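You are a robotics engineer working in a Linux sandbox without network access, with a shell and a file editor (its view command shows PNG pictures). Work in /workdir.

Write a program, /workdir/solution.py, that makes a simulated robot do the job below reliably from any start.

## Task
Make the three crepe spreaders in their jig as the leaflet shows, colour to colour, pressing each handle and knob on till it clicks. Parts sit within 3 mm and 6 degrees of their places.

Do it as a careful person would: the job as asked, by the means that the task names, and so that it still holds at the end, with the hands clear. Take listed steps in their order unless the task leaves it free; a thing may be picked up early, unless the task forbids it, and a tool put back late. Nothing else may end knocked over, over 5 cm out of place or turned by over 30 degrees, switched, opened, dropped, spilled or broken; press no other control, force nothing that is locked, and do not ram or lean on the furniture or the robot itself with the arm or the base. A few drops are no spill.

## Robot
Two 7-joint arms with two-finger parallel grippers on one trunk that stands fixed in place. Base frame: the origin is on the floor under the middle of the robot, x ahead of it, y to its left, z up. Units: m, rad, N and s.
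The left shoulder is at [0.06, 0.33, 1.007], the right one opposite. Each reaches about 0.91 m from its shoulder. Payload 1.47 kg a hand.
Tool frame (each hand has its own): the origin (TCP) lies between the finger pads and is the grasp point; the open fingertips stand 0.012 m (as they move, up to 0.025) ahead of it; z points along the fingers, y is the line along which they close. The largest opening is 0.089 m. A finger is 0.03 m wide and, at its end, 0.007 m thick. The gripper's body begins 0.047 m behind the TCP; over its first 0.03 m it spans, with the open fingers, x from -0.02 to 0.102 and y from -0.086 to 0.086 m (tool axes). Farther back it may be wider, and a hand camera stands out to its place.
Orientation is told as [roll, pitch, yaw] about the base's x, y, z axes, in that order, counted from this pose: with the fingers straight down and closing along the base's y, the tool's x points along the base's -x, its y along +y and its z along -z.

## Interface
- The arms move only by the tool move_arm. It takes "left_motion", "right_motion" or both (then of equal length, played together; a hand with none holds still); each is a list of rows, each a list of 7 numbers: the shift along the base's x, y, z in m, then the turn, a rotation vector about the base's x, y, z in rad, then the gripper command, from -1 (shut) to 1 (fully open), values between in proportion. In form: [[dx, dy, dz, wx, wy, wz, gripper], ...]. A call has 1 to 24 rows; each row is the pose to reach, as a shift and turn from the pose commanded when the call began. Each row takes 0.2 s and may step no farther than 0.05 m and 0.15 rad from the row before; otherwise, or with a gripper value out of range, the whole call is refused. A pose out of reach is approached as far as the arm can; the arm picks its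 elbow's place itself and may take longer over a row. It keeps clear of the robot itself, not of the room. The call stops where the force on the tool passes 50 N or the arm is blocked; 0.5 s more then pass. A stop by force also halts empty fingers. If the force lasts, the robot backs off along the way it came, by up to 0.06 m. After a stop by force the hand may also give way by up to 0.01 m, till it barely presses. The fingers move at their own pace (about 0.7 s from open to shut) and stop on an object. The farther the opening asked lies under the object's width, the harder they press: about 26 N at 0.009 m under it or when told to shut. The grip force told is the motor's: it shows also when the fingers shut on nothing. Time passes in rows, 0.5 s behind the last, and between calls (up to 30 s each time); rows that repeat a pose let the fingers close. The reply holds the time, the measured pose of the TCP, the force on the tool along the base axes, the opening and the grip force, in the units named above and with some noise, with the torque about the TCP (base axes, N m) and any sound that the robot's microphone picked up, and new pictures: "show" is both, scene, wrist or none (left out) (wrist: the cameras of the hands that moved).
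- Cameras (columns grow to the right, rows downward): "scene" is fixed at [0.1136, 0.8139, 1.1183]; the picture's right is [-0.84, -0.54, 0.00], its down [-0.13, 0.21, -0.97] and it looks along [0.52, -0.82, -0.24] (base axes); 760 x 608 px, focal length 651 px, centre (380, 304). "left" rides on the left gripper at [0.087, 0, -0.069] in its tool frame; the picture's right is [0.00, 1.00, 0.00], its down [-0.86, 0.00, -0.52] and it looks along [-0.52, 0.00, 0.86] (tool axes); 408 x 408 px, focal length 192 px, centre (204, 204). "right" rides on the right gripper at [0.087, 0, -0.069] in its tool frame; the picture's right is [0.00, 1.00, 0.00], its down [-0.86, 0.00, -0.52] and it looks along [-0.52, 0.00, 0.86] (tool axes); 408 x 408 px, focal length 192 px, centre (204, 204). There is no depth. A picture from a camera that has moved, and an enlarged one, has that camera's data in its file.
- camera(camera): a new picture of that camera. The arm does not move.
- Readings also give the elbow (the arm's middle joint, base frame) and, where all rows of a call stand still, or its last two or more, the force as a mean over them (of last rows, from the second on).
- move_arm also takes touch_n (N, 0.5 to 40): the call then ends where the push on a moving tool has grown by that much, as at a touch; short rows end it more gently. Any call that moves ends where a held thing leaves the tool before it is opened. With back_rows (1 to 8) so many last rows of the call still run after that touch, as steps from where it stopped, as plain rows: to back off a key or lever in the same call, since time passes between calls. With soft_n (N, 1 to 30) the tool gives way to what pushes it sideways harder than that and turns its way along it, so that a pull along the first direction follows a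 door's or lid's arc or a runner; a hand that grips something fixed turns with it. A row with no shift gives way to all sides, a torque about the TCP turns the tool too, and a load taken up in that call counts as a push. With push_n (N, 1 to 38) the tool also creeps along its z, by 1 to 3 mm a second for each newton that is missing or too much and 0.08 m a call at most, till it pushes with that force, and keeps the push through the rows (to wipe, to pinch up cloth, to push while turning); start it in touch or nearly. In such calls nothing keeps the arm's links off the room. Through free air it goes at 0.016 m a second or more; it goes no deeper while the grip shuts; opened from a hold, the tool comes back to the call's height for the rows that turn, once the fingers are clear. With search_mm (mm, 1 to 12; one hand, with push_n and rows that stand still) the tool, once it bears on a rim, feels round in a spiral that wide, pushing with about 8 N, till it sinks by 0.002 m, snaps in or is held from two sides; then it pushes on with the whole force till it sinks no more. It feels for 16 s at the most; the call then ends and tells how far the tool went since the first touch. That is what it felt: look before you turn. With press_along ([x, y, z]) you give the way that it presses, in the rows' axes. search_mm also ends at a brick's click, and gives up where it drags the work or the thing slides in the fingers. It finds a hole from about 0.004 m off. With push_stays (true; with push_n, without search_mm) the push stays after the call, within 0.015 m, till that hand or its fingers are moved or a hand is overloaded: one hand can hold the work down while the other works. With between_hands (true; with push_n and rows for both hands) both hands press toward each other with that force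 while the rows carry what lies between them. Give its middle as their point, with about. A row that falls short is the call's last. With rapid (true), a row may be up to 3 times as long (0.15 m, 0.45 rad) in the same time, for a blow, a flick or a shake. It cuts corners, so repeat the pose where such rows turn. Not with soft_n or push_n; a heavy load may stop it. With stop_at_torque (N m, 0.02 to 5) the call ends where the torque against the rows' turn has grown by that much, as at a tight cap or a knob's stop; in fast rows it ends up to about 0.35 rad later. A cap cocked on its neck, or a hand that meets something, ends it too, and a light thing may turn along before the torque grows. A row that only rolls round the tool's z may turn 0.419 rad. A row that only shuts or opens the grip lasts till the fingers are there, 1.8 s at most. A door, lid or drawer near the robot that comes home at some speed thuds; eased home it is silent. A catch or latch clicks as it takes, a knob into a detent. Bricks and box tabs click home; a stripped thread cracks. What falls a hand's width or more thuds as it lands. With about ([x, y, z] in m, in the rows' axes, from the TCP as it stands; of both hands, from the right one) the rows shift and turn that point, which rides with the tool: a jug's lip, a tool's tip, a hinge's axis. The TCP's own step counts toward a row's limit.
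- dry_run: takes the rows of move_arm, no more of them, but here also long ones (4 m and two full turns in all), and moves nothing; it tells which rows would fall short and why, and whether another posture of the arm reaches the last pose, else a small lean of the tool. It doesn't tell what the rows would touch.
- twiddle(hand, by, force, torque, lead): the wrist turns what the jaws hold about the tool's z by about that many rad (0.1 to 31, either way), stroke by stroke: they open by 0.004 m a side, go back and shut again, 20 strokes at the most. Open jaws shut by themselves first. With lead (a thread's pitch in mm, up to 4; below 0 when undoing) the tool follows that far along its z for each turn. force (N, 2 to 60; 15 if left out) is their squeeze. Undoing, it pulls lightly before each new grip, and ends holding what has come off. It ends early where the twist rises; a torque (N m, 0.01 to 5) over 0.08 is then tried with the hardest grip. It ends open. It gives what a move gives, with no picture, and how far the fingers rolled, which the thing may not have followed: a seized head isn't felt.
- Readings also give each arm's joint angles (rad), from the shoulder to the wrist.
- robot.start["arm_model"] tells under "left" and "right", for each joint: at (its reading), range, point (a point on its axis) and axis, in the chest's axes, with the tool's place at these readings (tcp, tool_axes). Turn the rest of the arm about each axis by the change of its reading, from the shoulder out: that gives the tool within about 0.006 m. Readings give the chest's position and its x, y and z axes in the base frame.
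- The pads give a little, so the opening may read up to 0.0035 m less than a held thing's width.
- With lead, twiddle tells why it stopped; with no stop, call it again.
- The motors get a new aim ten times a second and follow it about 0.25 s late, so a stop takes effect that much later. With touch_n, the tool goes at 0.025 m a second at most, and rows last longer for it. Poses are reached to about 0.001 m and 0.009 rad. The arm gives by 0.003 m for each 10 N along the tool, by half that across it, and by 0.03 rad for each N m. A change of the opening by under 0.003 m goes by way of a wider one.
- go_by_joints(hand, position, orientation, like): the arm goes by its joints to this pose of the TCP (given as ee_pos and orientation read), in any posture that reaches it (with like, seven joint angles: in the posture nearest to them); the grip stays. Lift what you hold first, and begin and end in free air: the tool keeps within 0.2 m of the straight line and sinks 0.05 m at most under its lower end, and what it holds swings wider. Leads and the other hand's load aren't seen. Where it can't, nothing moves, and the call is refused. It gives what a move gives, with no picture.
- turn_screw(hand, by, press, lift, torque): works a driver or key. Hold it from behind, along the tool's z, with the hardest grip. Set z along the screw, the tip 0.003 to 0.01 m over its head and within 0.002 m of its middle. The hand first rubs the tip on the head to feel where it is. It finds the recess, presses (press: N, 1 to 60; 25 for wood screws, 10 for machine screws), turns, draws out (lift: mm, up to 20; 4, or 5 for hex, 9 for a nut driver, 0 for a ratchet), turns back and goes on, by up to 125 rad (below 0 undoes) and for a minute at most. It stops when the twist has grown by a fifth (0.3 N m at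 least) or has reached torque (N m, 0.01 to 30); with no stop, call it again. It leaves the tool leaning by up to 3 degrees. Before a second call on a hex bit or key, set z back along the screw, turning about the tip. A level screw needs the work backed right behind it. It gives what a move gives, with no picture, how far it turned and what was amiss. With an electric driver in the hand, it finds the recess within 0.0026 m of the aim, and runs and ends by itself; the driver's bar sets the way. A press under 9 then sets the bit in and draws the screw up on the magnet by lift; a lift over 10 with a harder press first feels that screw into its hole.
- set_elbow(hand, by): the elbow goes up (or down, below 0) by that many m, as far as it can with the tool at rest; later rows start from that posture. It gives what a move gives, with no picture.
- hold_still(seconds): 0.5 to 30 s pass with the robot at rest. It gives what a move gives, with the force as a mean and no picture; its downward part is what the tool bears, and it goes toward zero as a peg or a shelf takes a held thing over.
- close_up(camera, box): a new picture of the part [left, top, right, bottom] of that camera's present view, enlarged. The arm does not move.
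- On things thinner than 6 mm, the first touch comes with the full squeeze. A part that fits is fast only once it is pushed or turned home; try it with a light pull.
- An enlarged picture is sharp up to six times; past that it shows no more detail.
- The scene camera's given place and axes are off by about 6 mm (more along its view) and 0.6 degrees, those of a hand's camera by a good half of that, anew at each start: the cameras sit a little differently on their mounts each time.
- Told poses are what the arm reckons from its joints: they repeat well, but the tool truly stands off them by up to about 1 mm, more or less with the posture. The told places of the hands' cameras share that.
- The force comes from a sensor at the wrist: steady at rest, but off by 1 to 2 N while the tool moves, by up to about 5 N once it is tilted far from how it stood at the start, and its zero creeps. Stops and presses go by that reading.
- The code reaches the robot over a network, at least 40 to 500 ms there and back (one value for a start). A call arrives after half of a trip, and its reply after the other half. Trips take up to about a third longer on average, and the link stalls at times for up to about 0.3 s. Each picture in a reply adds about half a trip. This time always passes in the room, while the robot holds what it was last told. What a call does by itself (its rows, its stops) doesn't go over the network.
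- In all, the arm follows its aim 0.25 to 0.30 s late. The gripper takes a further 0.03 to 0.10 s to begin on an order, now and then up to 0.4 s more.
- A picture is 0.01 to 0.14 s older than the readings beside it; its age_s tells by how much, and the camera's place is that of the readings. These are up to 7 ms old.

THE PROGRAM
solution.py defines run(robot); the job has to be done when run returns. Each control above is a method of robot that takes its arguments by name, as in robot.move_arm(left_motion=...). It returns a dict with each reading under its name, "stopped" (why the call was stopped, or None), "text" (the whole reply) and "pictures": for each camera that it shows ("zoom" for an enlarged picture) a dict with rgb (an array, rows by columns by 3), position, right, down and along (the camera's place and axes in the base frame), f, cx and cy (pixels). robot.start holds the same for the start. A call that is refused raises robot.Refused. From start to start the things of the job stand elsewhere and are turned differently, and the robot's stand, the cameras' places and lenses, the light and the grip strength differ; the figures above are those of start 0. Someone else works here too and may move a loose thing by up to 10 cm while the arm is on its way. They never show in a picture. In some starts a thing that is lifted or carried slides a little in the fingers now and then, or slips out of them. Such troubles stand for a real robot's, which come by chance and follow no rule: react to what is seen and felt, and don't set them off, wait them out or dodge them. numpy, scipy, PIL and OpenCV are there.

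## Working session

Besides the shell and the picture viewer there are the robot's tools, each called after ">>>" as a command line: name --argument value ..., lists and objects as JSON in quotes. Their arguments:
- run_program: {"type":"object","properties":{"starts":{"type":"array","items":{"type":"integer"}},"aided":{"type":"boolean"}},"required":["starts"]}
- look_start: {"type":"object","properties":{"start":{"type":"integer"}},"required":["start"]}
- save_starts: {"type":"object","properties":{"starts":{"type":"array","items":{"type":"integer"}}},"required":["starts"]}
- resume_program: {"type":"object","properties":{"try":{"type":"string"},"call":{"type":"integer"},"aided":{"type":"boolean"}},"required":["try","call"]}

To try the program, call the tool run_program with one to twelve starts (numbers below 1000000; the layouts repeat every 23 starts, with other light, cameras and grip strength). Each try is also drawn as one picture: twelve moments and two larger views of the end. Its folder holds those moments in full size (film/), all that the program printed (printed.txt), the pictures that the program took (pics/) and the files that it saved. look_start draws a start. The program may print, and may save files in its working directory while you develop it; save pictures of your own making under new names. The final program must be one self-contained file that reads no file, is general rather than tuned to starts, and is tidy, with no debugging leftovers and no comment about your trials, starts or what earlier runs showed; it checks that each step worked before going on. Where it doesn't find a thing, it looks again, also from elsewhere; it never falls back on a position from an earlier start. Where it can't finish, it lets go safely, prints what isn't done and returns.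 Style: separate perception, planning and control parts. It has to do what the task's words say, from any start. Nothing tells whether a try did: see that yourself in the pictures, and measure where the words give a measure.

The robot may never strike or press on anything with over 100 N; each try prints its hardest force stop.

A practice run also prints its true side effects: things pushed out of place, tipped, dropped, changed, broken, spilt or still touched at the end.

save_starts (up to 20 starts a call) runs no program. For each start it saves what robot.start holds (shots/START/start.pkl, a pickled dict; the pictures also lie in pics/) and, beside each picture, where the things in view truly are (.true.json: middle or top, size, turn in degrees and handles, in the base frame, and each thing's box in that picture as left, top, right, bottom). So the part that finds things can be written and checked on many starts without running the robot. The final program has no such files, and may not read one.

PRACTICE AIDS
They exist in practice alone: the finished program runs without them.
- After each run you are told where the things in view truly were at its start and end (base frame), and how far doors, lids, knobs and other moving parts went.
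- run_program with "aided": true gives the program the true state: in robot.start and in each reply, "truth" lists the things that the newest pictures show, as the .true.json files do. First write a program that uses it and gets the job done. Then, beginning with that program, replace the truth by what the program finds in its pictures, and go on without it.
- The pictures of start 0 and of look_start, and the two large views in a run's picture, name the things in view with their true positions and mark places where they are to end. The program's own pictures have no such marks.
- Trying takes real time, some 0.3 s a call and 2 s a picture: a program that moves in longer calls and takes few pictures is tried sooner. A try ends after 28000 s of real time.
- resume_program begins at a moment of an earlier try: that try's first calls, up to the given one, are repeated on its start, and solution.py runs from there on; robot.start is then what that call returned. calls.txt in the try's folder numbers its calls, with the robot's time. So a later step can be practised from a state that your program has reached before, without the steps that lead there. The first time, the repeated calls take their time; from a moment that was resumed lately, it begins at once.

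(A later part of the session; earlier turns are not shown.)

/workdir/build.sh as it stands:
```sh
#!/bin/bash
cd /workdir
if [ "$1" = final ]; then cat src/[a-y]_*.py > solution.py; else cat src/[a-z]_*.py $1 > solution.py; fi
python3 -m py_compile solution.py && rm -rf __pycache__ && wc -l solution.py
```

```bash
cd /workdir && cat src/e_hand.py src/z_dev.py
```

```text
# ======================================================================================
# Control: one hand
# ======================================================================================

FINGERS_DOWN = np.diag([-1.0, 1.0, -1.0])
TOUCH = 6


class Setback(Exception):
    """A step didn't work out."""


class Lost(Setback):
    """A part is nowhere to be seen."""


class Jammed(Setback):
    """A part didn't go into its seat."""


class Hand(Arm):
    """An arm with its gripper and its camera."""

    def __init__(self, robot, side):
        super().__init__(robot.start, side)
        self.robot, self.lens = robot, Lens()
        self.asked = FULL_OPENING
        self.part = self.hold = None
        self.lag = np.zeros(3)
        self.clicked = False
        self.read(robot.start)

    def read(self, reply):
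        angles = reply[f'{self.side}_orientation']
        self.tool = pose(reply[f'{self.side}_ee_pos'], Rotation.from_euler('xyz', angles).as_matrix() @ FINGERS_DOWN)
        self.joints = np.array(reply[f'{self.side}_joint angles'])
        self.opening = reply[f'{self.side}_width']
        self.force = np.array(reply[f'{self.side}_ft_force'])
        self.clicked |= bool(re.search('heard.*(snap|click)', reply['text']))
        return reply

    def rows(self, path):
        grip = float(np.clip(2 * self.asked / FULL_OPENING - 1, -1, 1))
        return {f'{self.side}_motion': [
            [*(tool[:3, 3] - self.tool[:3, 3]).tolist(), *turn_vector(tool[:3, :3] @ self.tool[:3, :3].T).tolist(), grip]
            for tool in path]}

    def is_at(self, tool, distance=0.012):
        return (np.linalg.norm(tool[:3, 3] - self.tool[:3, 3]) < distance
                and np.linalg.norm(turn_vector(tool[:3, :3] @ self.tool[:3, :3].T)) < 0.04)

    def can_follow(self, path):
        return 'fall short' not in self.robot.dry_run(**self.rows(path[::-(len(path) // -23)][:23] + path[-1:]))['text']

    def follow(self, path, **options):
        """Moves through the poses; tells whether it came to the last one unstopped."""
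        for first in range(0, len(path), 24):
            piece = path[first:first + 24]
            stopped = self.read(self.robot.move_arm(**self.rows(piece), **options))['stopped']
            self.lag = np.zeros(3) if stopped else self.tool[:3, 3] - piece[-1][:3, 3]
            if stopped or not self.is_at(piece[-1]):
                return False
        return True

    def feel_to(self, tool, force=TOUCH, step=0.005):
        """Moves slowly in a line, and stops at a touch."""
        return self.follow(straight(self.tool, tool, step), touch_n=force)

    def settle(self, tool):
        """Corrects what a move has left over."""
        for _ in range(2):
            if self.is_at(tool) and not self.is_at(tool, 0.0012):
                self.follow([tool])

    def feel_round(self, force, millimetres):
        """Presses down, feeling round on a rim till the held part sinks in."""
        self.read(self.robot.move_arm(**self.rows([self.tool] * 3), push_n=force, search_mm=millimetres,
                                      press_along=[0, 0, -1]))

    def feel_down(self, depth, force, step):
        """Goes down till it meets the force, and takes back what went into pressing."""
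        self.feel_to(shifted(self.tool, -Z * depth), force, step)
        if np.linalg.norm(self.lag) > 0.001:
            self.follow([shifted(self.tool, self.lag)])

    def swing(self, joints, tool=None, splits=2):
        """Goes by the joints to a posture in free air, in halves where the robot refuses the whole way."""
        tool = self.forward(joints[None])[0][0] if tool is None else tool
        angles = Rotation.from_matrix(tool[:3, :3] @ FINGERS_DOWN).as_euler('xyz')
        try:
            reply = self.read(self.robot.go_by_joints(hand=self.side, position=tool[:3, 3].tolist(),
                                                      orientation=angles.tolist(), like=joints.tolist()))
        except self.robot.Refused:
            return (splits > 0 and self.swing((self.joints + joints) / 2, None, splits - 1)
                    and self.swing(joints, tool, splits - 1))
        return self.is_at(tool) and not reply['stopped']

    def set_opening(self, opening):
        self.asked = opening
        self.follow([self.tool] * 2)

    def check_load(self):
        """Notes where the held part is now, and makes sure that it is still between the fingers."""
        self.part.pose = self.tool @ self.hold
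        if self.opening < 0.003:
            raise Setback('it slipped out')

    def above(self, tool):
        """How far the loaded hand stands above a pose."""
        self.check_load()
        return self.tool[2, 3] - tool[2, 3]

    def look(self):
        return self.view_in(self.read(self.robot.move_arm(**self.rows([self.tool]), show='wrist')))

    def view_in(self, reply):
        return View(reply['pictures'][self.side], self.lens, self.tool, self.opening)

    def zoom(self, view, point, radius):
        """An enlarged picture of a place in the present view."""
        pixel, depth = view.project(point)
        half = int(np.clip(radius * view.focal / depth, 34, 150))
        left, top = np.clip(pixel - half, 0, view.size - 2 * half).astype(int).tolist()
        reply = self.robot.close_up(camera=self.side, box=[left, top, left + 2 * half, top + 2 * half])
        return View(reply['pictures']['zoom'], self.lens, self.tool, self.opening)




# ---- DEV ONLY ----
import pickle as _pickle, time as _time, traceback as _tb
np.set_printoptions(precision=4, suppress=True, linewidth=250)
_VIEWS = []; _STATE = {'truth': None, 't': 0, 'job': None, 't0': _time.time()}
_LOG = []; _print = print
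def _log(*a): _LOG.append(f"[{_STATE['t']:6.1f}] " + ' '.join(map(str, a)))
def print(*a): _log('PRINT', *a); _print(f"[{_STATE['t']:.0f}]", *a)
def _fs(f): return 'None' if not f else f"p={f.pose[:3,3]} z={f.pose[:3,2].round(3)} yaw={np.degrees(heading_of(f.pose[:3,0])):.1f} sup={f.support:.2f} pnt={f.painted:.2f} n={f.count} e={f.error:.2f}"
def _true(th):
    n = {RED: 'short', GREEN: 'medium', BLUE: 'long'}
    if th.colour is None or not _STATE['truth']: return None
    name = f'{COLOURS[th.colour]} handle knob' if th.kind == 'knob' else f'{n[th.colour]} spreader {th.kind}'
    T = _STATE['truth']; T = T['things'] if isinstance(T, dict) and 'things' in T else T
    return next((t for t in T if t['name'] == name), None)
def _err(th, f):
    t = _true(th)
    if not t: return ''
    return f" TRUE c={t['centre']} tilt={t.get('tilt')}" + (f" err={((carry(f.pose, th.middle) - t['centre']) * 1000).round(1)}" if f else '')
class _Spy:
    def __init__(s, robot): s._r = robot; s.start = robot.start; s.Refused = robot.Refused; s.n = 0
    def __getattr__(s, name):
        def call(**kw):
            try: r = getattr(s._r, name)(**kw)
            except s.Refused as e:
                _log('   REFUSED', name, e); raise
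            s.n += 1
            _STATE['t'] = r.get('time', _STATE['t'])
            if r.get('pictures') and r.get('truth'): _STATE['truth'] = r['truth']
            side = kw.get('hand') or ('left' if 'left_motion' in kw else 'right')
            if name == 'dry_run':
                if 'fall short' in r['text']: _log('   DRY', r['text'][:300])
            elif name in ('move_arm', 'go_by_joints'):
                rows = kw.get(side + '_motion')
                opt = {k: v for k, v in kw.items() if k in ('touch_n', 'show', 'search_mm', 'push_n')}
                heard = [l for l in r['text'].split('\n') if 'heard' in l]
                _log(f"   #{s.n} {side[0]} {'J' if rows is None else len(rows)} {'' if rows is None else (np.array(rows[-1][:3]) * 1000).round(1)} {opt or ''} p={r[side + '_ee_pos']} w={r[side + '_width']} F={r[side + '_ft_force']}",
                     *([f"q={np.round(r[side + '_joint angles'], 2)}"] if rows is None or len(rows) > 9 else []), *heard, ('STOP ' + r['stopped'][:110]) if r['stopped'] else '')
            return r
        return call
_View_init = View.__init__
def _vi(self, picture, lens, tool, opening):
    _View_init(self, picture, lens, tool, opening)
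    job = _STATE['job']; self.index = len(_VIEWS)
    hand = next(h for h in job.hands if h.lens is lens); w = job.world
    _VIEWS.append(dict(picture=picture, side=hand.side, lens=lens.error.copy(), tool=tool, opening=opening, t=_STATE['t'], truth=_STATE['truth'],
                       poses={str(t): t.pose for t in (w.jig, w.leaflet, w.stand, *w.parts)}, part=str(hand.part), hold=hand.hold))
View.__init__ = _vi
def _wrap(name, thing_at=0, views_at=1):
    f = globals()[name]
    def g(*a, **k):
        t = _time.time(); r = f(*a, **k)
        th = a[2].base_of(a[0]) if name == 'find_base' else a[thing_at]
        _log(f" {name} {th} v{[v.index for v in a[views_at]]} {r if name == 'is_seated' else _fs(r) + _err(th, r)} ({_time.time() - t:.1f}s)")
        return r
    globals()[name] = g
for _n in ('find_upright', 'find_again', 'find_held', 'find_anyhow', 'find_base', 'find_bare_bar', 'is_seated'): _wrap(_n)
_wrap('fit_turned_knob', 0, 2)
_fsi = fit_sightings
def fit_sightings(part, sightings, world):
    r = _fsi(part, sightings, world); _log(' fit_sightings', part, None if r is None else (carry(r, part.middle), r[:3, 2].round(3)), _err(part, None)); return r
_fl = find_leaflet
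def find_leaflet(views):
    r = _fl(views); _log(' leaflet', None if r is None else (r[:3, 3], round(float(heading_of(r[:3, 0])), 3))); return r
_cal = calibrate
def calibrate(lens, views, jig, boxes):
    r = _cal(lens, views, jig, boxes); _log(' calibrate', [v.index for v in views], lens.error * 1000, r[:3, 3], round(float(heading_of(r[:3, 0])), 4)); return r
def _ht(T):
    f = np.cross(Z, T[:3, 1]); return np.round([heading_of(f), np.arctan2(T[:3, 2] @ unit(f), -T[2, 2])], 2)
_pick = Planner.pick
def _pk(self, part, *a, **k):
    t = _time.time(); p = _pick(self, part, *a, **k)
    _log(f'PICK {part}', p and (p.arm.side, _ht(part.pose @ p.grip), p.grip[:3, 3], round(p.opening, 3), p.approach.joints.round(2)), f'({_time.time() - t:.1f}s)'); return p
Planner.pick = _pk
def _trace(name):
    f = getattr(Job, name)
    def g(self, *a, **k):
        _log(name.upper(), *[str(x) for x in a if isinstance(x, Thing)]); r = f(self, *a, **k)
        if isinstance(r, (bool, np.bool_)): _log(name.upper(), '->', r)
        return r
    setattr(Job, name, g)
for _n in ('fit_part', 'insert', 'lower', 'release', 'free_hands', 'find', 'bring', 'set_down', 'rearrange', 'missing', 'shove'):
    if hasattr(Job, _n): _trace(_n)
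_Job_init = Job.__init__
def _ji(self, robot): _Job_init(self, robot); _STATE['job'] = self
Job.__init__ = _ji
_run = run
def run(robot):
    try: _run(_Spy(robot))
    except Exception: print(_tb.format_exc())
    finally:
        _pickle.dump(_VIEWS, open('views.pkl', 'wb')); _log('END real', round(_time.time() - _STATE['t0']), 'cpu', round(_time.process_time()), 'views', len(_VIEWS))
        open('log.txt', 'w').write('\n'.join(_LOG) + '\n')
```

```bash
cd /workdir && cat src/f_job.py
```

```text
# ======================================================================================
# Control: the job
# ======================================================================================

ATTEMPTS = 15
KNOB_ZOOM = 0.03
PRESSES = (14, 22, 30)
# Where a knob feels for its peg, one place after another: ahead and aside of the aim.
PROBES = 0.001 * np.array([(0, 0), (2, 0), (-2, 0), (0, 2), (0, -2), (3, 2.5), (-3, -2.5), (3, -2.5), (-3, 2.5)])


class Job:
    def __init__(self, robot):
        self.robot, self.world = robot, World()
        self.hands = [Hand(robot, side) for side in ('left', 'right')]
        self.planner = Planner(self.world, self.hands)

    # ---- Getting about -----------------------------------------------------------------

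    def room(self, hand):
        if hand.part is None:
            return Room(self.world, hand, hand.asked)
        return Room(self.world, hand, hand.opening, [hand.part], hand.part, hand.hold)

    def take_one_of(self, hand, routes):
        """Follows the first route that the robot finds in reach; tells whether it came to its end."""
        for path, _ in islice(routes, 4):
            if hand.can_follow(list(path)):
                return hand.follow(path)
        return False

    def travel(self, hand, goal):
        return self.take_one_of(hand, self.room(hand).routes(hand.tool, hand.joints, goal))

    def rise(self, hand):
        """Brings a hand above all things: along a line, by its joints, or else feeling its way."""
        for attempt in range(6):
            if hand.tool[2, 3] > OVERHEAD - 0.03:
                return
            room = self.room(hand)
            if attempt or not self.take_one_of(hand, room.ways_up(hand.tool, hand.joints)):
                joints = room.swing_up(hand.joints)
                if joints is None or not hand.swing(joints):
                    hand.feel_to(shifted(hand.tool, 0.05 * Z - 0.01 * attempt * X), force=15)
        raise Setback(f'the {hand.side} hand has no way up')

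    def go_home(self, hand):
        if hand.is_at(hand.home):
            return
        self.rise(hand)
        if not self.room(hand).can_swing(hand.joints, hand.home_joints):
            self.travel(hand, pose((0.5, hand.home[1, 3] - 0.1 * hand.outward, 1.12), hand.tool[:3, :3]))
        if not hand.swing(hand.home_joints, hand.home):
            raise Setback(f'the {hand.side} hand has no way home')

    def swing(self, hand, tool, joints):
        """Brings a hand to a pose above all things, in the given posture, with the other one out of its way."""
        for other in self.hands:
            if other is not hand:
                self.go_home(other)
        self.rise(hand)
        if not self.room(hand).can_swing(hand.joints, joints):
            self.go_home(hand)
        if not hand.swing(joints, tool):
            raise Setback('the arm could not take its posture')

    def come_down(self, hand, approach, opening):
        try:
            self.swing(hand, approach.entry, approach.joints)
            hand.asked = opening
            if not hand.follow(approach.path):
                raise Setback('the way down was blocked')
        except Setback:
            hand.shunned.append(approach.path[-1])
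            raise

    def face(self, point, distance, shown, hands=None):
        """Brings a camera to where it sees a point, unlike the views shown; gives its hand, or None."""
        options = [(cost + 0.4 * hand.is_at(hand.home), hand, tool) for hand in hands or self.hands
                   for cost, tool in self.planner.viewpoints(hand, point, distance, shown)]
        for _, hand, tool in sorted(options, key=lambda option: option[0]):
            approach = Room(self.world, hand, FULL_OPENING).approach(tool, hand.easiest(tool[None])[0][0])
            if approach:
                with suppress(Setback):
                    self.come_down(hand, approach, FULL_OPENING)
                    return hand
        return None

    # ---- Finding things ----------------------------------------------------------------

    def first_views(self):
        """Views that need no sideways move, for as long as the walls aren't known."""
        for hand in self.hands:
            yield hand.view_in(self.robot.start)
        for hand in self.hands:
            yield hand.look()
        for lean, hand in product((-0.3 * Y, 0.3 * Y, 0.3 * X), self.hands):
            level = hand.tool
            hand.follow(straight(level, pose(level[:3, 3], turn(-lean * hand.outward) @ level[:3, :3])))
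            yield hand.look()
            hand.follow(straight(hand.tool, level))

    def find_jig(self):
        jig = self.world.jig
        for view in self.first_views():
            found = find_upright(jig, [view], self.world)
            if found and found.count > 70:
                jig.pose = found.pose
                return
        raise Setback("the jig wasn't found")

    def get_ready(self):
        """Finds the jig, brings the hands up, finds the other things and calibrates the cameras."""
        world = self.world
        self.find_jig()
        for hand in self.hands:
            hand.set_home(world)
            hand.follow(straight(hand.tool, shifted(hand.tool, Z * max(OVERHEAD + 0.03 - hand.tool[2, 3], 0.01))))
        for hand in self.hands:
            self.go_home(hand)
        views = self.overlook()
        for hand in self.hands[::-1]:
            shown = []
            for _ in range(5):
                if self.face(world.jig.pose[:3, 3] + 0.03 * Z, 0.25, shown, [hand]):
                    shown.append(hand.look())
            own = [view for view in views if view.lens is hand.lens]
            world.jig.pose = calibrate(hand.lens, shown + own, world.jig, world.boxes(without=[world.jig]))
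            views += shown
        self.survey(views)
        for part in world.parts:
            if part.pose is None:
                with suppress(Lost):
                    self.find(part)
        world.place_stand()

    def overlook(self):
        """Surveys the bench from above all things, till everything is found; gives the views."""
        world, views = self.world, []
        for aside, heading, tilt in ((0.28, -0.2, 0.8), (0.36, 0.15, 0.45), (0.12, 0.0, 0.6), (0.08, 0.3, 0.9)):
            for hand in self.hands:
                tool = pose((0.46, world.jig.pose[1, 3] + aside * hand.outward, OVERHEAD + 0.01),
                            attitude(heading * hand.outward, tilt))
                joints = hand.easiest(tool[None])[0][0]
                if self.room(hand).can_swing(hand.home_joints, joints):
                    with suppress(Setback):
                        self.swing(hand, tool, joints)
                        views.append(hand.look())
            self.survey(views)
            if all(thing.pose is not None for thing in (world.leaflet, *world.parts)):
                break
        return views

    def survey(self, views):
        """Updates the loose things from wide views."""
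        world = self.world
        found = find_leaflet(views)
        world.leaflet.pose = world.leaflet.pose if found is None else found
        for part in (*world.handles.values(), *world.bars.values(), *world.knobs.values()):
            found = part.pose is not None and find_again(part, views, world)
            found = found or find_upright(part, views, world)
            if found:
                part.pose = found.pose
            world.place_stand()

    def sight(self, part, point, distance, shown):
        """Looks for a part about a point from a new side; gives the sighting, or None."""
        hand = self.face(point, distance, shown)
        if hand is None:
            return None
        view = hand.look()
        shown.append(view)
        found = find_anyhow(part, [view], self.world)
        if part.kind == 'bar':
            found = found or find_bare_bar(part, [view], self.world)
        if part.kind == 'knob' and found:
            view = hand.zoom(view, carry(found.pose, part.middle), KNOB_ZOOM)
            found = best_of([fit_turned_knob(part, found.pose, [view], self.world.boxes())])
        return found and Sighting(found.pose, view)

    def find(self, part):
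        """Looks for a part, first where it was last seen and then all over the bench."""
        shown = []
        for point in self.planner.lookouts(part.last_seen):
            first = self.sight(part, point, 0.3, shown)
            for _ in range(3 if first else 0):
                second = self.sight(part, carry(first.pose, part.middle), 0.22, shown)
                part.pose = second and fit_sightings(part, [first, second], self.world)
                if part.pose is not None:
                    return
                first = second or first
        raise Lost("it wasn't found")

    def lose(self, part):
        part.last_seen, part.pose, part.fitted = carry(part.pose, part.middle), None, False

    def missing(self, parts):
        """Those of the parts that no look from several sides shows in their places."""
        shown = []
        for _ in range(4):
            hand = parts and self.face(carry(self.world.seat(parts[0]), parts[0].middle) + 0.02 * Z, 0.26, shown)
            if hand:
                shown.append(hand.look())
                parts = [part for part in parts if not is_seated(part, shown[-1:], self.world)]
        return parts

    # ---- Handling a part ---------------------------------------------------------------

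    def take(self, part, goals, any_way=False):
        """Grasps a part so that it can be brought to one of the goals; gives the hand, or None if no grasp does."""
        for _ in range(4):
            pick = self.planner.pick(part, goals, any_way)
            if pick is None:
                return None
            hand, expected = pick.arm, part.pose
            self.come_down(hand, pick.approach, pick.opening)
            views = [hand.look()]
            found = find_again(part, views, self.world)
            if not found and is_upright(expected):
                found = find_upright(part, views, self.world)
            if not found:
                hand.shunned.append(hand.tool)
                self.lose(part)
                raise Setback("it isn't seen where it was")
            part.pose = min(found.pose @ spins(part), key=lambda at: np.linalg.norm(at - expected))
            if part.apart(expected, part.pose) < 0.012:
                self.grasp(hand, part, pick)
                return hand
        raise Setback('it kept moving')

    def grasp(self, hand, part, pick):
        """Goes the last stretch to a part, shuts the fingers on it and lifts it."""
        tool = part.pose @ pick.grip
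        if not hand.feel_to(tool) and not hand.is_at(tool, 0.003):
            hand.shunned.append(tool)
            hand.feel_to(pick.approach.path[-1])
            self.lose(part)
            raise Setback('the fingers met something')
        hand.settle(tool)
        hand.set_opening(0)
        hand.part, hand.hold = part, inverse(hand.tool) @ part.pose
        if not -0.004 < hand.opening - part.width < 0.007:
            hand.shunned.append(tool)
            self.release(hand)
            self.lose(part)
            raise Setback('the fingers missed it')
        hand.follow(straight(hand.tool, shifted(hand.tool, Z * LIFT), 0.012))
        self.check_hold(hand)

    def check_hold(self, hand):
        """Measures how the part lies in the fingers; gives the wide picture."""
        part = hand.part
        hand.check_load()
        views = [hand.look()]
        hand.check_load()
        if part.kind == 'knob':
            views.append(hand.zoom(views[0], carry(part.pose, part.middle), KNOB_ZOOM))
        found = find_held(part, views[-1:], hand.tool @ hand.hold, self.world.boxes(without=[part]))
        if not found:
            raise Setback("it isn't seen in the fingers")
        part.pose, hand.hold = found.pose, inverse(hand.tool) @ found.pose
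        return views[0]

    def bring(self, hand):
        """Carries the held part to where it overlooks its seat; gives the place and the picture."""
        part = hand.part
        for _ in range(4):
            place = self.planner.place(hand, part, hand.hold, [self.world.seat(part)], hand.tool, hand.joints)
            if place is None:
                raise Setback("it can't be fitted as it is held")
            hold, arrived = hand.hold, self.travel(hand, place.watch)
            view = self.check_hold(hand)
            if not arrived:
                hand.shunned.append(place.watch)
            elif part.apart(hold, hand.hold) < 0.008:
                return place, view
        raise Setback("it couldn't be brought there")

    def check_base(self, hand, view):
        """Measures anew where the thing is that the held part goes on."""
        part, views = hand.part, [view]
        if part.kind != 'bar':
            views.append(hand.zoom(view, self.world.seat(part)[:3, 3], 0.025))
        found = find_base(part, views, self.world)
        if found:
            self.world.base_of(part).pose = found.pose

    def insert(self, hand):
        """Brings the held part over its seat and puts it in."""
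        part, world = hand.part, self.world
        for attempt in range(3):
            place, view = self.bring(hand)
            self.check_base(hand, view)

            def over(height, spin=place.spin):
                return shifted(world.seat(part) @ spin @ inverse(hand.hold), Z * height)

            hover, hold = ENTRY[part.kind] + 0.005, hand.hold
            arrived = hand.feel_to(over(hover))
            self.check_hold(hand)
            if arrived and part.apart(hold, hand.hold) < 0.004:
                hand.settle(over(hover))
                if self.lower(hand, over(0), attempt):
                    return
            hand.feel_to(shifted(hand.tool, Z * max(over(hover + 0.012)[2, 3] - hand.tool[2, 3], 0.01)), force=15)
            self.check_hold(hand)
        hand.shunned.append(place.watch)
        raise Jammed("it didn't go in")

    def lower(self, hand, seated, attempt):
        """Lowers a bar into its cradles, or presses a handle or knob on; tells whether it is home."""
        part, hand.clicked = hand.part, False
        if part.kind == 'bar':
            hand.feel_down(hand.above(seated) + 0.004, force=5, step=0.0025)
            if hand.above(seated) > 0.003:
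                hand.feel_round(9, 3)
            return hand.above(seated) < 0.003
        if part.kind == 'handle':
            hand.feel_round(14, 4 + attempt)
        else:
            self.feel_for_peg(hand, seated)
        for force in PRESSES:
            if not hand.clicked and -0.004 < hand.above(seated) < 0.0065:
                hand.feel_down(max(hand.above(seated), 0) + 0.002 + force / 2000, force, step=0.002)
        part.clicked = hand.clicked
        return part.clicked

    def feel_for_peg(self, hand, seated):
        """Sets the held knob down lightly at one place after another, till it slips over the peg."""
        ahead = unit(np.cross(Z, seated[:3, 1]))
        for k, (along, aside) in enumerate(PROBES):
            if k:
                clear = shifted(seated, Z * (PEG + 0.003) + ahead * along + np.cross(Z, ahead) * aside)
                hand.follow([shifted(hand.tool, Z * (clear[2, 3] - hand.tool[2, 3]))] * 2 + [clear])
            hand.feel_down(hand.above(seated) - 0.001, force=5, step=0.0015)
            if hand.clicked or hand.above(seated) < 0.0065:
                return

    def release(self, hand):
        """Opens the fingers and draws the hand away from the part."""
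        part = hand.part
        part.pose = hand.tool @ hand.hold
        hand.part = None
        for spare in (0.02, 0.008):
            opening = max(hand.opening, part.width) + spare
            room = Room(self.world, hand, opening, [part])
            if room.of_hand([hand.tool])[0] > 0:
                break
        hand.set_opening(opening)
        paths = [straight(hand.tool, shifted(hand.tool, way * WATCH_DISTANCE), 0.012) for way in ways_out(hand.tool)]
        least = min(room.of_hand([hand.tool])[0], 0) - 0.002
        hand.follow(next((path for path in paths if room.follow(path, hand.joints, least) is not None), paths[0]))

    def set_down(self, hand):
        """Leaves the held part on a free spot of the table, in the handiest attitude that its hold allows."""
        part = hand.part
        for goals in self.planner.rests(part, hand.tool @ hand.hold):
            place = self.planner.place(hand, part, hand.hold, goals, hand.tool, hand.joints)
            if place and self.travel(hand, place.watch):
                resting = place.goal @ place.spin @ inverse(hand.hold)
                hand.feel_to(shifted(resting, Z * 0.012))
                hand.feel_down(hand.above(resting) + 0.003, force=4, step=0.002)
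                break
            hand.check_load()
        else:
            hand.feel_down(hand.tool[2, 3] - TABLE, force=4, step=0.005)
        self.release(hand)
        self.lose(part)

    def rearrange(self, part):
        """Moves a part that can't go to its seat from where it lies, turning it over as far as one grasp can."""
        for goals in self.planner.rests(part, part.pose):
            hand = self.take(part, goals, any_way=True)
            if hand:
                return self.set_down(hand)
        if part.kind == 'knob':
            # In a tight place a knob is taken as a ball, from whichever side has room.
            part.pose = part.turned(part.pose, np.eye(3))
            hand = self.take(part, next(self.planner.rests(part, part.pose)), any_way=True)
            if hand:
                return self.set_down(hand)
        self.lose(part)
        raise Setback('no grasp was found')

    # ---- The steps ---------------------------------------------------------------------

    def fit_part(self, part):
        """Takes a part a step nearer to being fitted: all the way, unless it has to be turned over first."""
        world = self.world
        if part.pose is None:
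            self.find(part)
        if part.kind != 'bar' or part.apart(part.pose, world.seat(part)) > 0.003:
            hand = self.take(part, [world.seat(part)])
            if hand is None:
                return self.rearrange(part)
            self.insert(hand)
            self.release(hand)
            if not part.clicked and not is_seated(part, [hand.look()], world) and self.missing([part]):
                self.lose(part)
                raise Setback("it isn't seen in its place")
        part.pose, part.fitted = world.seat(part), True

    def free_hands(self):
        """Puts down what a hand still holds after a setback, and notes what has slipped out as lost."""
        for hand in self.hands:
            part = hand.part
            if part is not None:
                try:
                    hand.check_load()
                    self.set_down(hand)
                except Setback:
                    self.release(hand)
                    self.lose(part)

    def assemble(self):
        """Fits the parts step by step as the leaflet shows; a step is begun only when the one before is whole."""
        world = self.world
        tries = dict.fromkeys(world.parts, 0)
        while True:
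            waiting = [part for part in world.parts if not part.fitted]
            ready = [part for part in waiting if part.kind == waiting[0].kind and tries[part] < ATTEMPTS]
            if not ready:
                return
            part = min(ready, key=lambda part: tries[part] // 5)
            tries[part] += 1
            try:
                self.fit_part(part)
            except Setback as setback:
                print(f'{part}: {setback}')
                tries[part] += ATTEMPTS // 3 * isinstance(setback, Lost)
                self.free_hands()
                if isinstance(setback, Jammed) and part.kind == 'handle' and self.missing([world.base_of(part)]):
                    self.lose(world.base_of(part))

    def run(self):
        """Does the job; gives the parts that aren't seen fitted at the end."""
        parts = self.world.parts
        try:
            self.get_ready()
            self.assemble()
            for part in self.missing([part for part in parts[::-1] if part.fitted]):
                part.fitted = False
            for hand in self.hands:
                self.go_home(hand)
        except Setback as setback:
            print(setback)
        return [part for part in parts if not part.fitted]


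def run(robot):
    undone = Job(robot).run()
    print('Not done: ' + ', '.join(map(str, undone)) if undone else 'All three spreaders are made.')
```

```bash
cd /workdir && ./build.sh
```

```text
1997 solution.py
```

>>> run_program --starts '[40,41,42,43]' --aided true

```text
start 40: the program ran to its end; ended at 509 s after 249 calls; force stops 0; side effects: none; picture: runs/013_start40/film.png
truly, at the start (base frame, m): short spreader bar middle [0.7, 0.519, 0.75], turned 166.0 degrees; medium spreader bar middle [0.566, 0.517, 0.75], turned -24.0 degrees; long spreader bar middle [0.661, 0.345, 0.75], turned -67.0 degrees; short spreader handle middle [0.669, -0.173, 0.821], turned -105.0 degrees; red handle knob middle [0.49, -0.167, 0.755], turned 26.0 degrees; medium spreader handle middle [0.695, -0.077, 0.831], turned -105.0 degrees; green handle knob middle [0.439, -0.005, 0.755], turned -44.0 degrees; long spreader handle middle [0.682, -0.125, 0.841], turned -105.0 degrees; blue handle knob middle [0.818, -0.115, 0.755], turned 144.0 degrees; handle stand middle [0.682, -0.125, 0.751], turned -105.0 degrees
truly, at the end (base frame, m): short spreader bar middle [0.64, 0.211, 0.762], turned 90.0 degrees; medium spreader bar middle [0.641, 0.124, 0.762], turned -90.0 degrees; long spreader bar middle [0.639, 0.041, 0.762], turned -90.0 degrees; short spreader handle middle [0.64, 0.211, 0.831], turned -91.0 degrees; red handle knob middle [0.64, 0.211, 0.907], turned 11.0 degrees; medium spreader handle middle [0.641, 0.124, 0.841], turned -82.0 degrees; green handle knob middle [0.641, 0.124, 0.927], turned 2.0 degrees; long spreader handle middle [0.639, 0.041, 0.851], turned -108.0 degrees; blue handle knob middle [0.639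, 0.041, 0.947], turned 129.0 degrees; handle stand middle [0.682, -0.125, 0.751], turned -105.0 degrees
[509] All three spreaders are made.

start 41: the program ran to its end; ended at 552 s after 297 calls; force stops 0; side effects: none; picture: runs/013_start41/film.png
truly, at the start (base frame, m): short spreader bar middle [0.693, 0.346, 0.75], turned -172.0 degrees; medium spreader bar middle [0.626, 0.332, 0.75], turned -169.0 degrees; long spreader bar middle [0.491, 0.369, 0.75], turned -157.0 degrees; short spreader handle middle [0.728, -0.333, 0.821], turned -117.0 degrees; red handle knob middle [0.625, -0.255, 0.755], turned 159.0 degrees; medium spreader handle middle [0.772, -0.243, 0.831], turned -117.0 degrees; green handle knob middle [0.568, -0.305, 0.755], turned -148.0 degrees; long spreader handle middle [0.75, -0.288, 0.841], turned -117.0 degrees; blue handle knob middle [0.429, 0.078, 0.755], turned 9.0 degrees
truly, at the end (base frame, m): short spreader bar middle [0.641, 0.11, 0.762], turned -90.0 degrees; medium spreader bar middle [0.64, 0.025, 0.762], turned -90.0 degrees; long spreader bar middle [0.64, -0.061, 0.762], turned -90.0 degrees; short spreader handle middle [0.641, 0.11, 0.831], turned -101.0 degrees; red handle knob middle [0.641, 0.11, 0.907], turned 158.0 degrees; medium spreader handle middle [0.64, 0.025, 0.841], turned -40.0 degrees; green handle knob middle [0.64, 0.025, 0.927], turned -133.0 degrees; long spreader handle middle [0.64, -0.061, 0.851], turned -109.0 degrees; blue handle knob middle [0.64, -0.061, 0.947], turned 38.0 degrees; handle stand middle [0.75, -0.287, 0.751], turned -116.0 degrees
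[373] red knob: it can't be fitted as it is held
[552] All three spreaders are made.

start 42: the program ran to its end; ended at 643 s after 336 calls; force stops 0; side effects: none; picture: runs/013_start42/film.png
truly, at the start (base frame, m): short spreader bar middle [0.698, 0.375, 0.75], turned 175.0 degrees; medium spreader bar middle [0.49, 0.302, 0.75], turned 21.0 degrees; long spreader bar middle [0.661, 0.211, 0.75], turned 96.0 degrees; short spreader handle middle [0.708, -0.302, 0.821], turned -119.0 degrees; red handle knob middle [0.589, -0.206, 0.755], turned 52.0 degrees; medium spreader handle middle [0.757, -0.214, 0.831], turned -119.0 degrees; green handle knob middle [0.598, -0.429, 0.755], turned -101.0 degrees; long spreader handle middle [0.732, -0.258, 0.841], turned -119.0 degrees; blue handle knob middle [0.833, -0.078, 0.755], turned 140.0 degrees; handle stand middle [0.732, -0.258, 0.751], turned -119.0 degrees
truly, at the end (base frame, m): short spreader bar middle [0.64, 0.11, 0.762], turned 90.0 degrees; medium spreader bar middle [0.641, 0.025, 0.762], turned -90.0 degrees; long spreader bar middle [0.641, -0.06, 0.762], turned 90.0 degrees; short spreader handle middle [0.64, 0.11, 0.831], turned -112.0 degrees; red handle knob middle [0.64, 0.11, 0.907], turned -178.0 degrees; medium spreader handle middle [0.641, 0.025, 0.841], turned -42.0 degrees; green handle knob middle [0.641, 0.025, 0.927], turned -86.0 degrees; long spreader handle middle [0.641, -0.06, 0.851], turned -114.0 degrees; blue handle knob middle [0.641, -0.06, 0.947], turned 113.0 degrees; handle stand middle [0.732, -0.258, 0.751], turned -119.0 degrees
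[233] green bar: the fingers missed it
[480] red knob: it slipped out
[643] All three spreaders are made.

start 43: the program ran to its end; ended at 598 s after 312 calls; force stops 0; side effects: none; picture: runs/013_start43/film.png
truly, at the start (base frame, m): short spreader bar middle [0.706, 0.196, 0.75], turned -142.0 degrees; medium spreader bar middle [0.408, 0.162, 0.75], turned 158.0 degrees; long spreader bar middle [0.37, 0.013, 0.75], turned 104.0 degrees; short spreader handle middle [0.588, -0.43, 0.821], turned -103.0 degrees; red handle knob middle [0.468, -0.147, 0.755], turned 70.0 degrees; medium spreader handle middle [0.611, -0.332, 0.831], turned -103.0 degrees; green handle knob middle [0.724, -0.352, 0.755], turned 61.0 degrees; long spreader handle middle [0.599, -0.381, 0.841], turned -103.0 degrees; blue handle knob middle [0.911, -0.277, 0.755], turned -30.0 degrees
truly, at the end (base frame, m): short spreader bar middle [0.64, 0.01, 0.762], turned -90.0 degrees; medium spreader bar middle [0.641, -0.074, 0.762], turned 90.0 degrees; long spreader bar middle [0.64, -0.16, 0.762], turned 90.0 degrees; short spreader handle middle [0.64, 0.01, 0.831], turned 175.0 degrees; red handle knob middle [0.64, 0.01, 0.907], turned 57.0 degrees; medium spreader handle middle [0.641, -0.074, 0.841], turned -52.0 degrees; green handle knob middle [0.641, -0.074, 0.927], turned 59.0 degrees; long spreader handle middle [0.64, -0.16, 0.851], turned -104.0 degrees; blue handle knob middle [0.64, -0.16, 0.947], turned -51.0 degrees; handle stand middle [0.599, -0.381, 0.751], turned -103.0 degrees
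[269] red handle: it isn't seen in the fingers
[436] red knob: it slipped out
[598] All three spreaders are made.
```

```bash
cd /workdir; cat dev/seg.sh; dev/seg.sh 013_start41 335 470 230
```

```text
#!/bin/bash
# seg.sh RUN t0 t1 [width]
awk -v a=$2 -v b=$3 '{t=substr($0,2,6)+0} t>=a && t<=b' /workdir/runs/$1/log.txt | sed -e 's/array(//g; s/  */ /g; s/{.show.: .wrist.}/LOOK/; s/the force on the tool changed.*/touch/; s/stopped in row//; s/(\(left\|right\) hand)//' | cut -c1-${4:-200}
[ 337.2] #169 r 3 [0. 0. 0.] {'push_n': 14, 'search_mm': 4} p=[0.6326, -0.0626, 0.8583] w=0.016 F=[0.1, -0.9, -0.4] heard: snap STOP  3 : it sank and bears again, or is held from two sides; the commanded pose is now t
[ 337.2] LOWER -> True
[ 337.2] RELEASE
[ 338.6] #170 r 2 [0. 0. 0.] p=[0.6325, -0.0627, 0.8583] w=0.0368 F=[0.3, -1.1, -0.3] 
[ 340.4] #171 r 6 [-60.6 -16.1 16.9] p=[0.5722, -0.0786, 0.8748] w=0.0368 F=[0.1, -1.3, -0.1] 
[ 340.4] FIT_PART red knob
[ 340.4] PICK red knob ('right', [0.26, 0.65]), [-0.0016, -0.0004, 0.0299]), 0.046, [-1.13, -0.28, 1.18, 2.13, 0.69, 0.56, -0.63])) (1.1s)
[ 344.1] #173 r 9 [ 0. 0. 185.2] p=[0.5722, -0.0782, 1.0603] w=0.0368 F=[0.3, -1.1, -0.3] 
[ 346.6] #174 r J p=[0.6234, -0.2534, 1.0597] w=0.0368 F=[0.0, -0.6, -0.2] q=[-1.07 -0.25 1.13 2.13 0.63 0.54 -0.6 ] 
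[ 349.4] #175 r 11 [ -0. -0.7 -224.6] p=[0.6239, -0.2553, 0.8357] w=0.0461 F=[-0.2, -0.6, -0.2] q=[-0.2 0.36 0.24 2.36 -0.36 -0.21 0.12] 
[ 350.2] #176 r 1 [0. 0. 0.] LOOK p=[0.6238, -0.255, 0.8354] w=0.0461 F=[0.0, -0.6, -0.3] 
[ 350.2] find_again red knob v[43] p=[ 0.6247 -0.2546 0.7403] z=[-0. 0. 1.] yaw=0.0 sup=1.00 pnt=0.99 n=29 e=0.13 TRUE c=[0.625, -0.255, 0.755] tilt=0 err=[-0.3 0.4 -0.2] (0.0s)
[ 353.7] #177 r 14 [ -0.7 0. -65.3] {'touch_n': 6} p=[0.6225, -0.2548, 0.7701] w=0.0461 F=[0.0, -0.7, -0.3] q=[-0.04 0.55 0.08 2.33 -0.28 -0.38 0.05] 
[ 355.2] #178 r 2 [0. 0. 0.] p=[0.6226, -0.2547, 0.7701] w=0.0252 F=[-0.1, -0.6, -0.2] 
[ 356.6] #179 r 4 [ 0. 0. 40.] p=[0.6224, -0.2546, 0.8106] w=0.0252 F=[0.0, -0.6, -0.3] 
[ 357.4] #180 r 1 [0. 0. 0.] LOOK p=[0.6225, -0.2549, 0.8103] w=0.0252 F=[0.0, -0.7, -0.3] 
[ 357.4] find_held red knob v[45] p=[ 0.6247 -0.2537 0.7798] z=[-0.004 -0.002 1. ] yaw=0.1 sup=0.92 pnt=0.92 n=114 e=0.15 TRUE c=[0.625, -0.254, 0.795] tilt=0 err=[-0.4 0.3 -0.7] (0.0s)
[ 357.4] INSERT
[ 357.4] BRING
[ 363.7] #183 r 24 [-12. 314.9 219.9] p=[0.6106, 0.0605, 1.0299] w=0.0252 F=[0.0, -0.9, -0.5] q=[-1.73 -0.41 2.29 1.76 0.09 0.5 0.37] 
[ 365.2] #184 r 5 [ -0.1 -0.5 -79.7] p=[0.6104, 0.0595, 0.9502] w=0.0252 F=[-0.1, -0.6, -0.3] 
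[ 366.0] #185 r 1 [0. 0. 0.] LOOK p=[0.6104, 0.0596, 0.9505] w=0.0252 F=[0.0, -0.5, -0.3] 
[ 366.0] find_held red knob v[47] p=[0.6123 0.0607 0.9199] z=[-0.002 0.002 1. ] yaw=-0.4 sup=0.96 pnt=0.96 n=119 e=0.13 TRUE c=[0.613, 0.06, 0.935] tilt=0 err=[-0.7 0.7 -0.6] (0.1s)
[ 366.0] find_base red handle v[46, 48] p=[0.6402 0.1105 0.7716] z=[-0.001 -0.002 1. ] yaw=-0.1 sup=0.85 pnt=0.80 n=163 e=0.23 TRUE c=[0.641, 0.11, 0.831] tilt=0 err=[-0.8 0.4 -0.4] (0.1s)
[ 369.4] #188 r 12 [ 27.8 49.4 -13.3] {'touch_n': 6} p=[0.6388, 0.1092, 0.9371] w=0.0252 F=[0.0, -0.5, -0.3] q=[-1.9 -0.68 2.46 1.6 0.24 0.41 0.36] 
[ 370.1] #189 r 1 [0. 0. 0.] LOOK p=[0.6386, 0.1093, 0.9374] w=0.0252 F=[-0.1, -0.6, -0.3] 
[ 370.1] fit_turned_knob red knob v[50] p=[0.6463 0.1087 0.9329] z=[-0.566 0.214 -0.796] yaw=-46.7 sup=0.81 pnt=0.80 n=88 e=0.44 TRUE c=[0.641, 0.11, 0.922] tilt=1 err=[-2.9 1.8 -0.6] (0.7s)
[ 370.1] find_held red knob v[50] p=[0.6463 0.1087 0.9329] z=[-0.566 0.214 -0.796] yaw=-46.7 sup=0.81 pnt=0.80 n=88 e=0.44 TRUE c=[0.641, 0.11, 0.922] tilt=1 err=[-2.9 1.8 -0.6] (0.7s)
[ 372.3] #191 r 3 [ 0. 0. 10.] {'touch_n': 15} p=[0.6385, 0.1093, 0.9479] w=0.0252 F=[0.0, -0.7, -0.2] 
[ 373.1] #192 r 1 [0. 0. 0.] LOOK p=[0.6385, 0.109, 0.9474] w=0.0252 F=[0.0, -0.7, -0.4] 
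[ 373.1] fit_turned_knob red knob v[52] p=[0.643 0.1139 0.9476] z=[-0.169 -0.326 -0.93 ] yaw=41.1 sup=0.75 pnt=0.75 n=95 e=0.39 TRUE c=[0.641, 0.11, 0.932] tilt=1 err=[-0.5 -0.8 2.1] (0.7s)
[ 373.1] find_held red knob v[52] p=[0.643 0.1139 0.9476] z=[-0.169 -0.326 -0.93 ] yaw=41.1 sup=0.75 pnt=0.75 n=95 e=0.39 TRUE c=[0.641, 0.11, 0.932] tilt=1 err=[-0.5 -0.8 2.1] (0.8s)
[ 373.1] BRING
[ 373.1] PRINT red knob: it can't be fitted as it is held
[ 373.1] FREE_HANDS
[ 373.1] SET_DOWN
[ 378.3] #195 r 16 [-139.2 87.5 -151.7] p=[0.4994, 0.1962, 0.7954] w=0.0252 F=[-0.2, -0.5, -0.3] q=[-1.57 -0.9 2.42 1.76 0.21 0.21 0.74] 
[ 381.3] #196 r 12 [ 28.5 49.1 -15.7] {'touch_n': 6} p=[0.5278, 0.246, 0.7795] w=0.0252 F=[-0.1, -0.7, -0.2] q=[-1.68 -1.08 2.46 1.44 0.23 0.34 0.76] 
[ 383.6] #197 r 8 [ 0. 0. -14.8] {'touch_n': 4} p=[0.5279, 0.2459, 0.77] w=0.0252 F=[-0.1, -0.7, 0.2] STOP  8 : touch
[ 383.6] RELEASE
[ 384.8] #198 r 2 [0. 0. 0.] p=[0.5278, 0.2459, 0.77] w=0.0463 F=[-0.1, -0.8, -0.2] 
[ 386.6] #199 r 6 [ 0. 0. 65.] p=[0.5275, 0.2458, 0.8355] w=0.0463 F=[-0.3, -0.7, -0.3] 
[ 386.6] FIT_PART red knob
[ 386.6] FIND red knob
[ 389.6] #201 r 10 [ 0. 0. 224.5] p=[0.5278, 0.2451, 1.0597] w=0.0463 F=[-0.2, -0.6, -0.1] q=[-1.64 -0.74 2.3 1.17 0.18 0.89 0.62] 
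[ 393.0] #202 r J p=[0.4202, 0.1072, 1.06] w=0.0463 F=[0.3, -1.3, -0.7] q=[ 0.69 -0.08 0.17 2.52 -0.08 -0.45 0.07] 
[ 395.6] #203 r 10 [ -3.6 -0. -175.2] p=[0.4167, 0.1068, 0.885] w=0.0888 F=[0.3, -1.2, -0.6] q=[ 0.72 0.48 0.19 2.52 0.04 -1. -0.1 ] 
[ 396.4] #204 r 1 [0. 0. 0.] LOOK p=[0.4166, 0.107, 0.885] w=0.0888 F=[0.4, -1.2, -0.6] 
[ 396.4] find_anyhow red knob v[53] p=[0.5182 0.2325 0.7671] z=[-0.189 -0.204 0.961] yaw=-12.4 sup=1.00 pnt=0.99 n=20 e=0.20 TRUE c=[0.53, 0.247, 0.755] tilt=0 err=[-14.6 -17.4 26. ] (0.2s)
[ 396.4] fit_turned_knob red knob v[54] p=[0.5292 0.2466 0.742 ] z=[-0.017 -0.012 1. ] yaw=0.7 sup=1.00 pnt=1.00 n=114 e=0.08 TRUE c=[0.53, 0.247, 0.755] tilt=0 err=[-1.1 -0.6 1.5] (0.4s)
[ 400.0] #207 r 9 [ 3.4 0. 175. ] p=[0.4199, 0.1076, 1.0606] w=0.0888 F=[0.5, -1.2, -0.7] 
[ 402.6] #208 r J p=[0.5246, 0.1911, 1.0594] w=0.0883 F=[-0.1, -0.2, -0.7] q=[ 0.53 0.6 0.38 1.11 0.04 1.16 -0.69] 
[ 405.2] #209 r 10 [ -0.3 -0. -180.3] p=[0.5241, 0.1911, 0.8791] w=0.0883 F=[0.1, -0.5, -0.1] q=[ 0.5 0.69 0.37 1.48 0.05 0.7 -0.76] 
[ 406.0] #210 r 1 [0. 0. 0.] LOOK p=[0.5241, 0.1912, 0.8795] w=0.0888 F=[0.1, -0.4, -0.1] 
[ 406.0] find_anyhow red knob v[55] p=[0.5286 0.2482 0.7657] z=[ 0.053 -0.059 0.997] yaw=11.2 sup=1.00 pnt=0.99 n=27 e=0.21 TRUE c=[0.53, 0.247, 0.755] tilt=0 err=[-0.7 0.3 25.2] (0.1s)
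[ 406.0] fit_turned_knob red knob v[56] p=[0.5299 0.2478 0.7683] z=[-0.046 -0.033 -0.998] yaw=179.6 sup=1.00 pnt=1.00 n=147 e=0.03 TRUE c=[0.53, 0.247, 0.755] tilt=0 err=[-0.8 0.3 -1.2] (0.6s)
[ 406.0] fit_turned_knob red knob v[54, 56] p=[0.5299 0.247 0.7408] z=[-0.026 0.025 0.999] yaw=3.3 sup=1.00 pnt=1.00 n=261 e=0.11 TRUE c=[0.53, 0.247, 0.755] tilt=0 err=[-0.5 0.4 0.3] (0.9s)
[ 406.0] fit_sightings red knob ([0.5295, 0.2474, 0.7553]), [0., 0., 1.])) TRUE c=[0.53, 0.247, 0.755] tilt=0
[ 406.0] PICK red knob ('left', [-0.26, 0.65]), [-0.0016, 0.0004, 0.0299]), 0.046, [ 0.74, -0.51, -0.55, 2.45, -0.42, 0.5 , 0.2 ])) (1.0s)
[ 411.2] #213 r 9 [ 0. 0. 180.5] p=[0.5241, 0.1906, 1.0605] w=0.0888 F=[0.2, -0.5, -0.4] 
[ 414.1] #214 r J p=[0.471, -0.4006, 1.0802] w=0.0888 F=[0.1, -0.2, 0.0] q=[-0.13 -0.52 -0.03 2.34 -0.04 0.92 0.06] 
[ 415.9] #215 l J p=[0.5284, 0.2471, 1.0604] w=0.0416 F=[2.2, 0.1, -1.4] q=[ 0.72 -0.5 -0.53 2.45 -0.4 0.5 0.19] 
[ 420.7] #216 l 21 [ -0.4 0.7 -224.8] p=[0.5274, 0.2485, 0.8353] w=0.0456 F=[2.0, 0.3, -1.2] q=[-0.18 0.14 0.25 2.7 -0.27 -0.35 0.08] 
[ 421.5] #217 l 1 [0. 0. 0.] LOOK p=[0.5274, 0.2485, 0.8353] w=0.0456 F=[2.0, 0.2, -1.4] 
[ 421.5] find_again red knob v[57] p=[0.5302 0.2474 0.7408] z=[-0. 0. 1.] yaw=0.0 sup=1.00 pnt=0.99 n=30 e=0.13 TRUE c=[0.53, 0.247, 0.755] tilt=0 err=[0.2 0.4 0.3] (0.0s)
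[ 424.7] #218 l 13 [ 1.2 -0.7 -64.6] {'touch_n': 6} p=[0.5293, 0.2478, 0.7706] w=0.0456 F=[2.1, 0.6, -1.1] q=[-0.03 0.4 0.15 2.66 -0.08 -0.56 -0.08] 
[ 425.9] #219 l 2 [0. 0. 0.] p=[0.5293, 0.2478, 0.7706] w=0.0256 F=[2.0, 0.4, -1.2] 
[ 427.3] #220 l 4 [ 0. 0. 40.] p=[0.5286, 0.2479, 0.8102] w=0.0256 F=[1.9, 0.9, -1.3] 
[ 428.1] #221 l 1 [0. 0. 0.] LOOK p=[0.5287, 0.248, 0.8106] w=0.0256 F=[1.8, 0.4, -1.5] 
[ 428.1] find_held red knob v[59] p=[0.5296 0.2487 0.7786] z=[-0.013 0.004 1. ] yaw=0.0 sup=0.99 pnt=0.98 n=132 e=0.12 TRUE c=[0.53, 0.248, 0.795] tilt=0 err=[-0.6 0.8 -1.9] (0.0s)
[ 428.1] INSERT
[ 428.1] BRING
[ 430.8] #224 l 9 [ 82.6 -89.6 141. ] p=[0.6115, 0.1584, 0.9523] w=0.0256 F=[1.9, 0.3, -1.6] 
[ 431.6] #225 l 1 [0. 0. 0.] LOOK p=[0.6114, 0.1584, 0.952] w=0.0256 F=[2.0, 0.4, -1.7] 
[ 431.6] find_held red knob v[61] p=[0.6117 0.1593 0.9198] z=[-0. -0.004 1. ] yaw=-0.0 sup=0.96 pnt=0.96 n=130 e=0.15 TRUE c=[0.612, 0.158, 0.936] tilt=1 err=[-0.3 1.2 -1.7] (0.0s)
[ 431.6] find_base red handle v[60, 62] p=[0.6404 0.1105 0.7714] z=[0. 0.004 1. ] yaw=-0.2 sup=0.88 pnt=0.75 n=165 e=0.20 TRUE c=[0.641, 0.11, 0.831] tilt=0 err=[-0.6 0.7 -0.6] (0.1s)
[ 435.0] #228 l 12 [ 28.7 -48. -13.5] {'touch_n': 6} p=[0.6403, 0.1106, 0.9382] w=0.0256 F=[1.9, 0.7, -1.5] q=[ 0.5 0.23 -0.15 2.13 -0.18 0.15 0.28] 
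[ 435.8] #229 l 1 [0. 0. 0.] LOOK p=[0.6401, 0.1106, 0.9383] w=0.0256 F=[1.9, 0.8, -1.3] 
[ 435.8] fit_turned_knob red knob v[64] p=[0.6455 0.1106 0.9317] z=[-0.423 0.069 -0.903] yaw=-40.8 sup=0.69 pnt=0.69 n=95 e=0.46 TRUE c=[0.641, 0.111, 0.922] tilt=1 err=[-1.7 0.6 -3.4] (0.5s)
[ 435.8] find_held red knob v[64] p=[0.6409 0.1113 0.9063] z=[-0.015 0.005 1. ] yaw=0.0 sup=0.65 pnt=0.65 n=84 e=0.47 TRUE c=[0.641, 0.111, 0.922] tilt=1 err=[-0.3 0.3 -1.2] (0.6s)
[ 435.8] LOWER
[ 439.0] #231 l 10 [ 0. 0. -14.] {'touch_n': 5} p=[0.6404, 0.1102, 0.9239] w=0.0256 F=[1.5, 0.7, -0.9] q=[ 0.51 0.26 -0.16 2.14 -0.19 0.11 0.29] 
[ 440.6] #232 l 5 [ 0. 0. -9.6] {'touch_n': 14} p=[0.6411, 0.1097, 0.9227] w=0.0256 F=[-1.0, 1.1, 7.8] heard: snap 
[ 441.4] #233 l 1 [ 0.7 -0.5 8.4] p=[0.6407, 0.1099, 0.9228] w=0.0256 F=[1.5, 0.8, -0.6] 
[ 441.4] LOWER -> True
[ 441.4] RELEASE
[ 442.6] #234 l 2 [0. 0. 0.] p=[0.6407, 0.11, 0.9229] w=0.0463 F=[1.5, 0.4, -1.0] 
[ 444.4] #235 l 6 [ 0. 0. 65.] p=[0.6407, 0.1099, 0.9882] w=0.0463 F=[2.0, 0.6, -1.3] 
[ 444.4] FIT_PART green knob
[ 444.4] PICK green knob ('right', [0. , 0.65]), [-0.0016, 0. , 0.0299]), 0.046, [-0.52, -0.37, 0.55, 2.36, 0.35, 0.46, -0.19])) (1.8s)
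[ 447.7] #237 l 4 [ 0. 0. 71.8] p=[0.6404, 0.1099, 1.0598] w=0.0463 F=[1.4, 0.3, -1.3] 
[ 450.0] #238 l J p=[0.4715, 0.4188, 1.0796] w=0.0463 F=[1.4, 0.6, -1.7] q=[-0.15 -0.51 -0.05 2.33 -0.03 0.92 0.01] 
[ 452.2] #239 r J p=[0.5668, -0.3031, 1.0599] w=0.0888 F=[-0.1, -0.6, -0.1] q=[-0.49 -0.36 0.53 2.36 0.32 0.47 -0.18] 
[ 457.6] #240 r 24 [ -21.5 -0.2 -225.1] p=[0.5458, -0.3041, 0.8352] w=0.0468 F=[0.1, -0.2, -0.1] q=[ 0.3 0.16 -0.21 2.67 0.08 -0.34 0.02] 
[ 458.6] #241 r 2 [20.6 0.8 -0.4] p=[0.5655, -0.3027, 0.8346] w=0.0468 F=[-0.1, -0.5, 0.0] 
[ 459.4] #242 r 1 [0. 0. 0.] LOOK p=[0.5654, -0.3027, 0.8344] w=0.0468 F=[-0.2, -0.4, -0.1] 
[ 459.4] find_again green knob v[65] p=[ 0.5678 -0.3045 0.74 ] z=[-0. 0. 1.] yaw=0.1 sup=1.00 pnt=0.99 n=29 e=0.15 TRUE c=[0.568, -0.305, 0.755] tilt=0 err=[-0.2 0.5 -0.5] (0.0s)
[ 462.6] #243 r 13 [ 0.8 -1.8 -64.5] {'touch_n': 6} p=[0.5659, -0.3047, 0.7705] w=0.0468 F=[-0.2, -0.5, 0.0] q=[ 0.19 0.44 -0.13 2.56 -0.02 -0.51 0.1 ] 
[ 464.0] #244 r 2 [0. 0. 0.] p=[0.5658, -0.3046, 0.7705] w=0.0256 F=[-0.1, -0.5, 0.0] 
[ 465.4] #245 r 4 [ 0. 0. 40.] p=[0.5658, -0.3049, 0.81] w=0.0256 F=[-0.2, -0.5, -0.1] 
[ 466.1] #246 r 1 [0. 0. 0.] LOOK p=[0.566, -0.3047, 0.81] w=0.0256 F=[-0.2, -0.5, -0.1] 
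[ 466.1] find_held green knob v[67] p=[ 0.5678 -0.3042 0.7787] z=[-0.016 0.001 1. ] yaw=0.1 sup=0.90 pnt=0.90 n=115 e=0.15 TRUE c=[0.568, -0.304, 0.794] tilt=0 err=[-0.4 -0.2 -0.8] (0.0s)
[ 466.1] INSERT
[ 466.1] BRING
```

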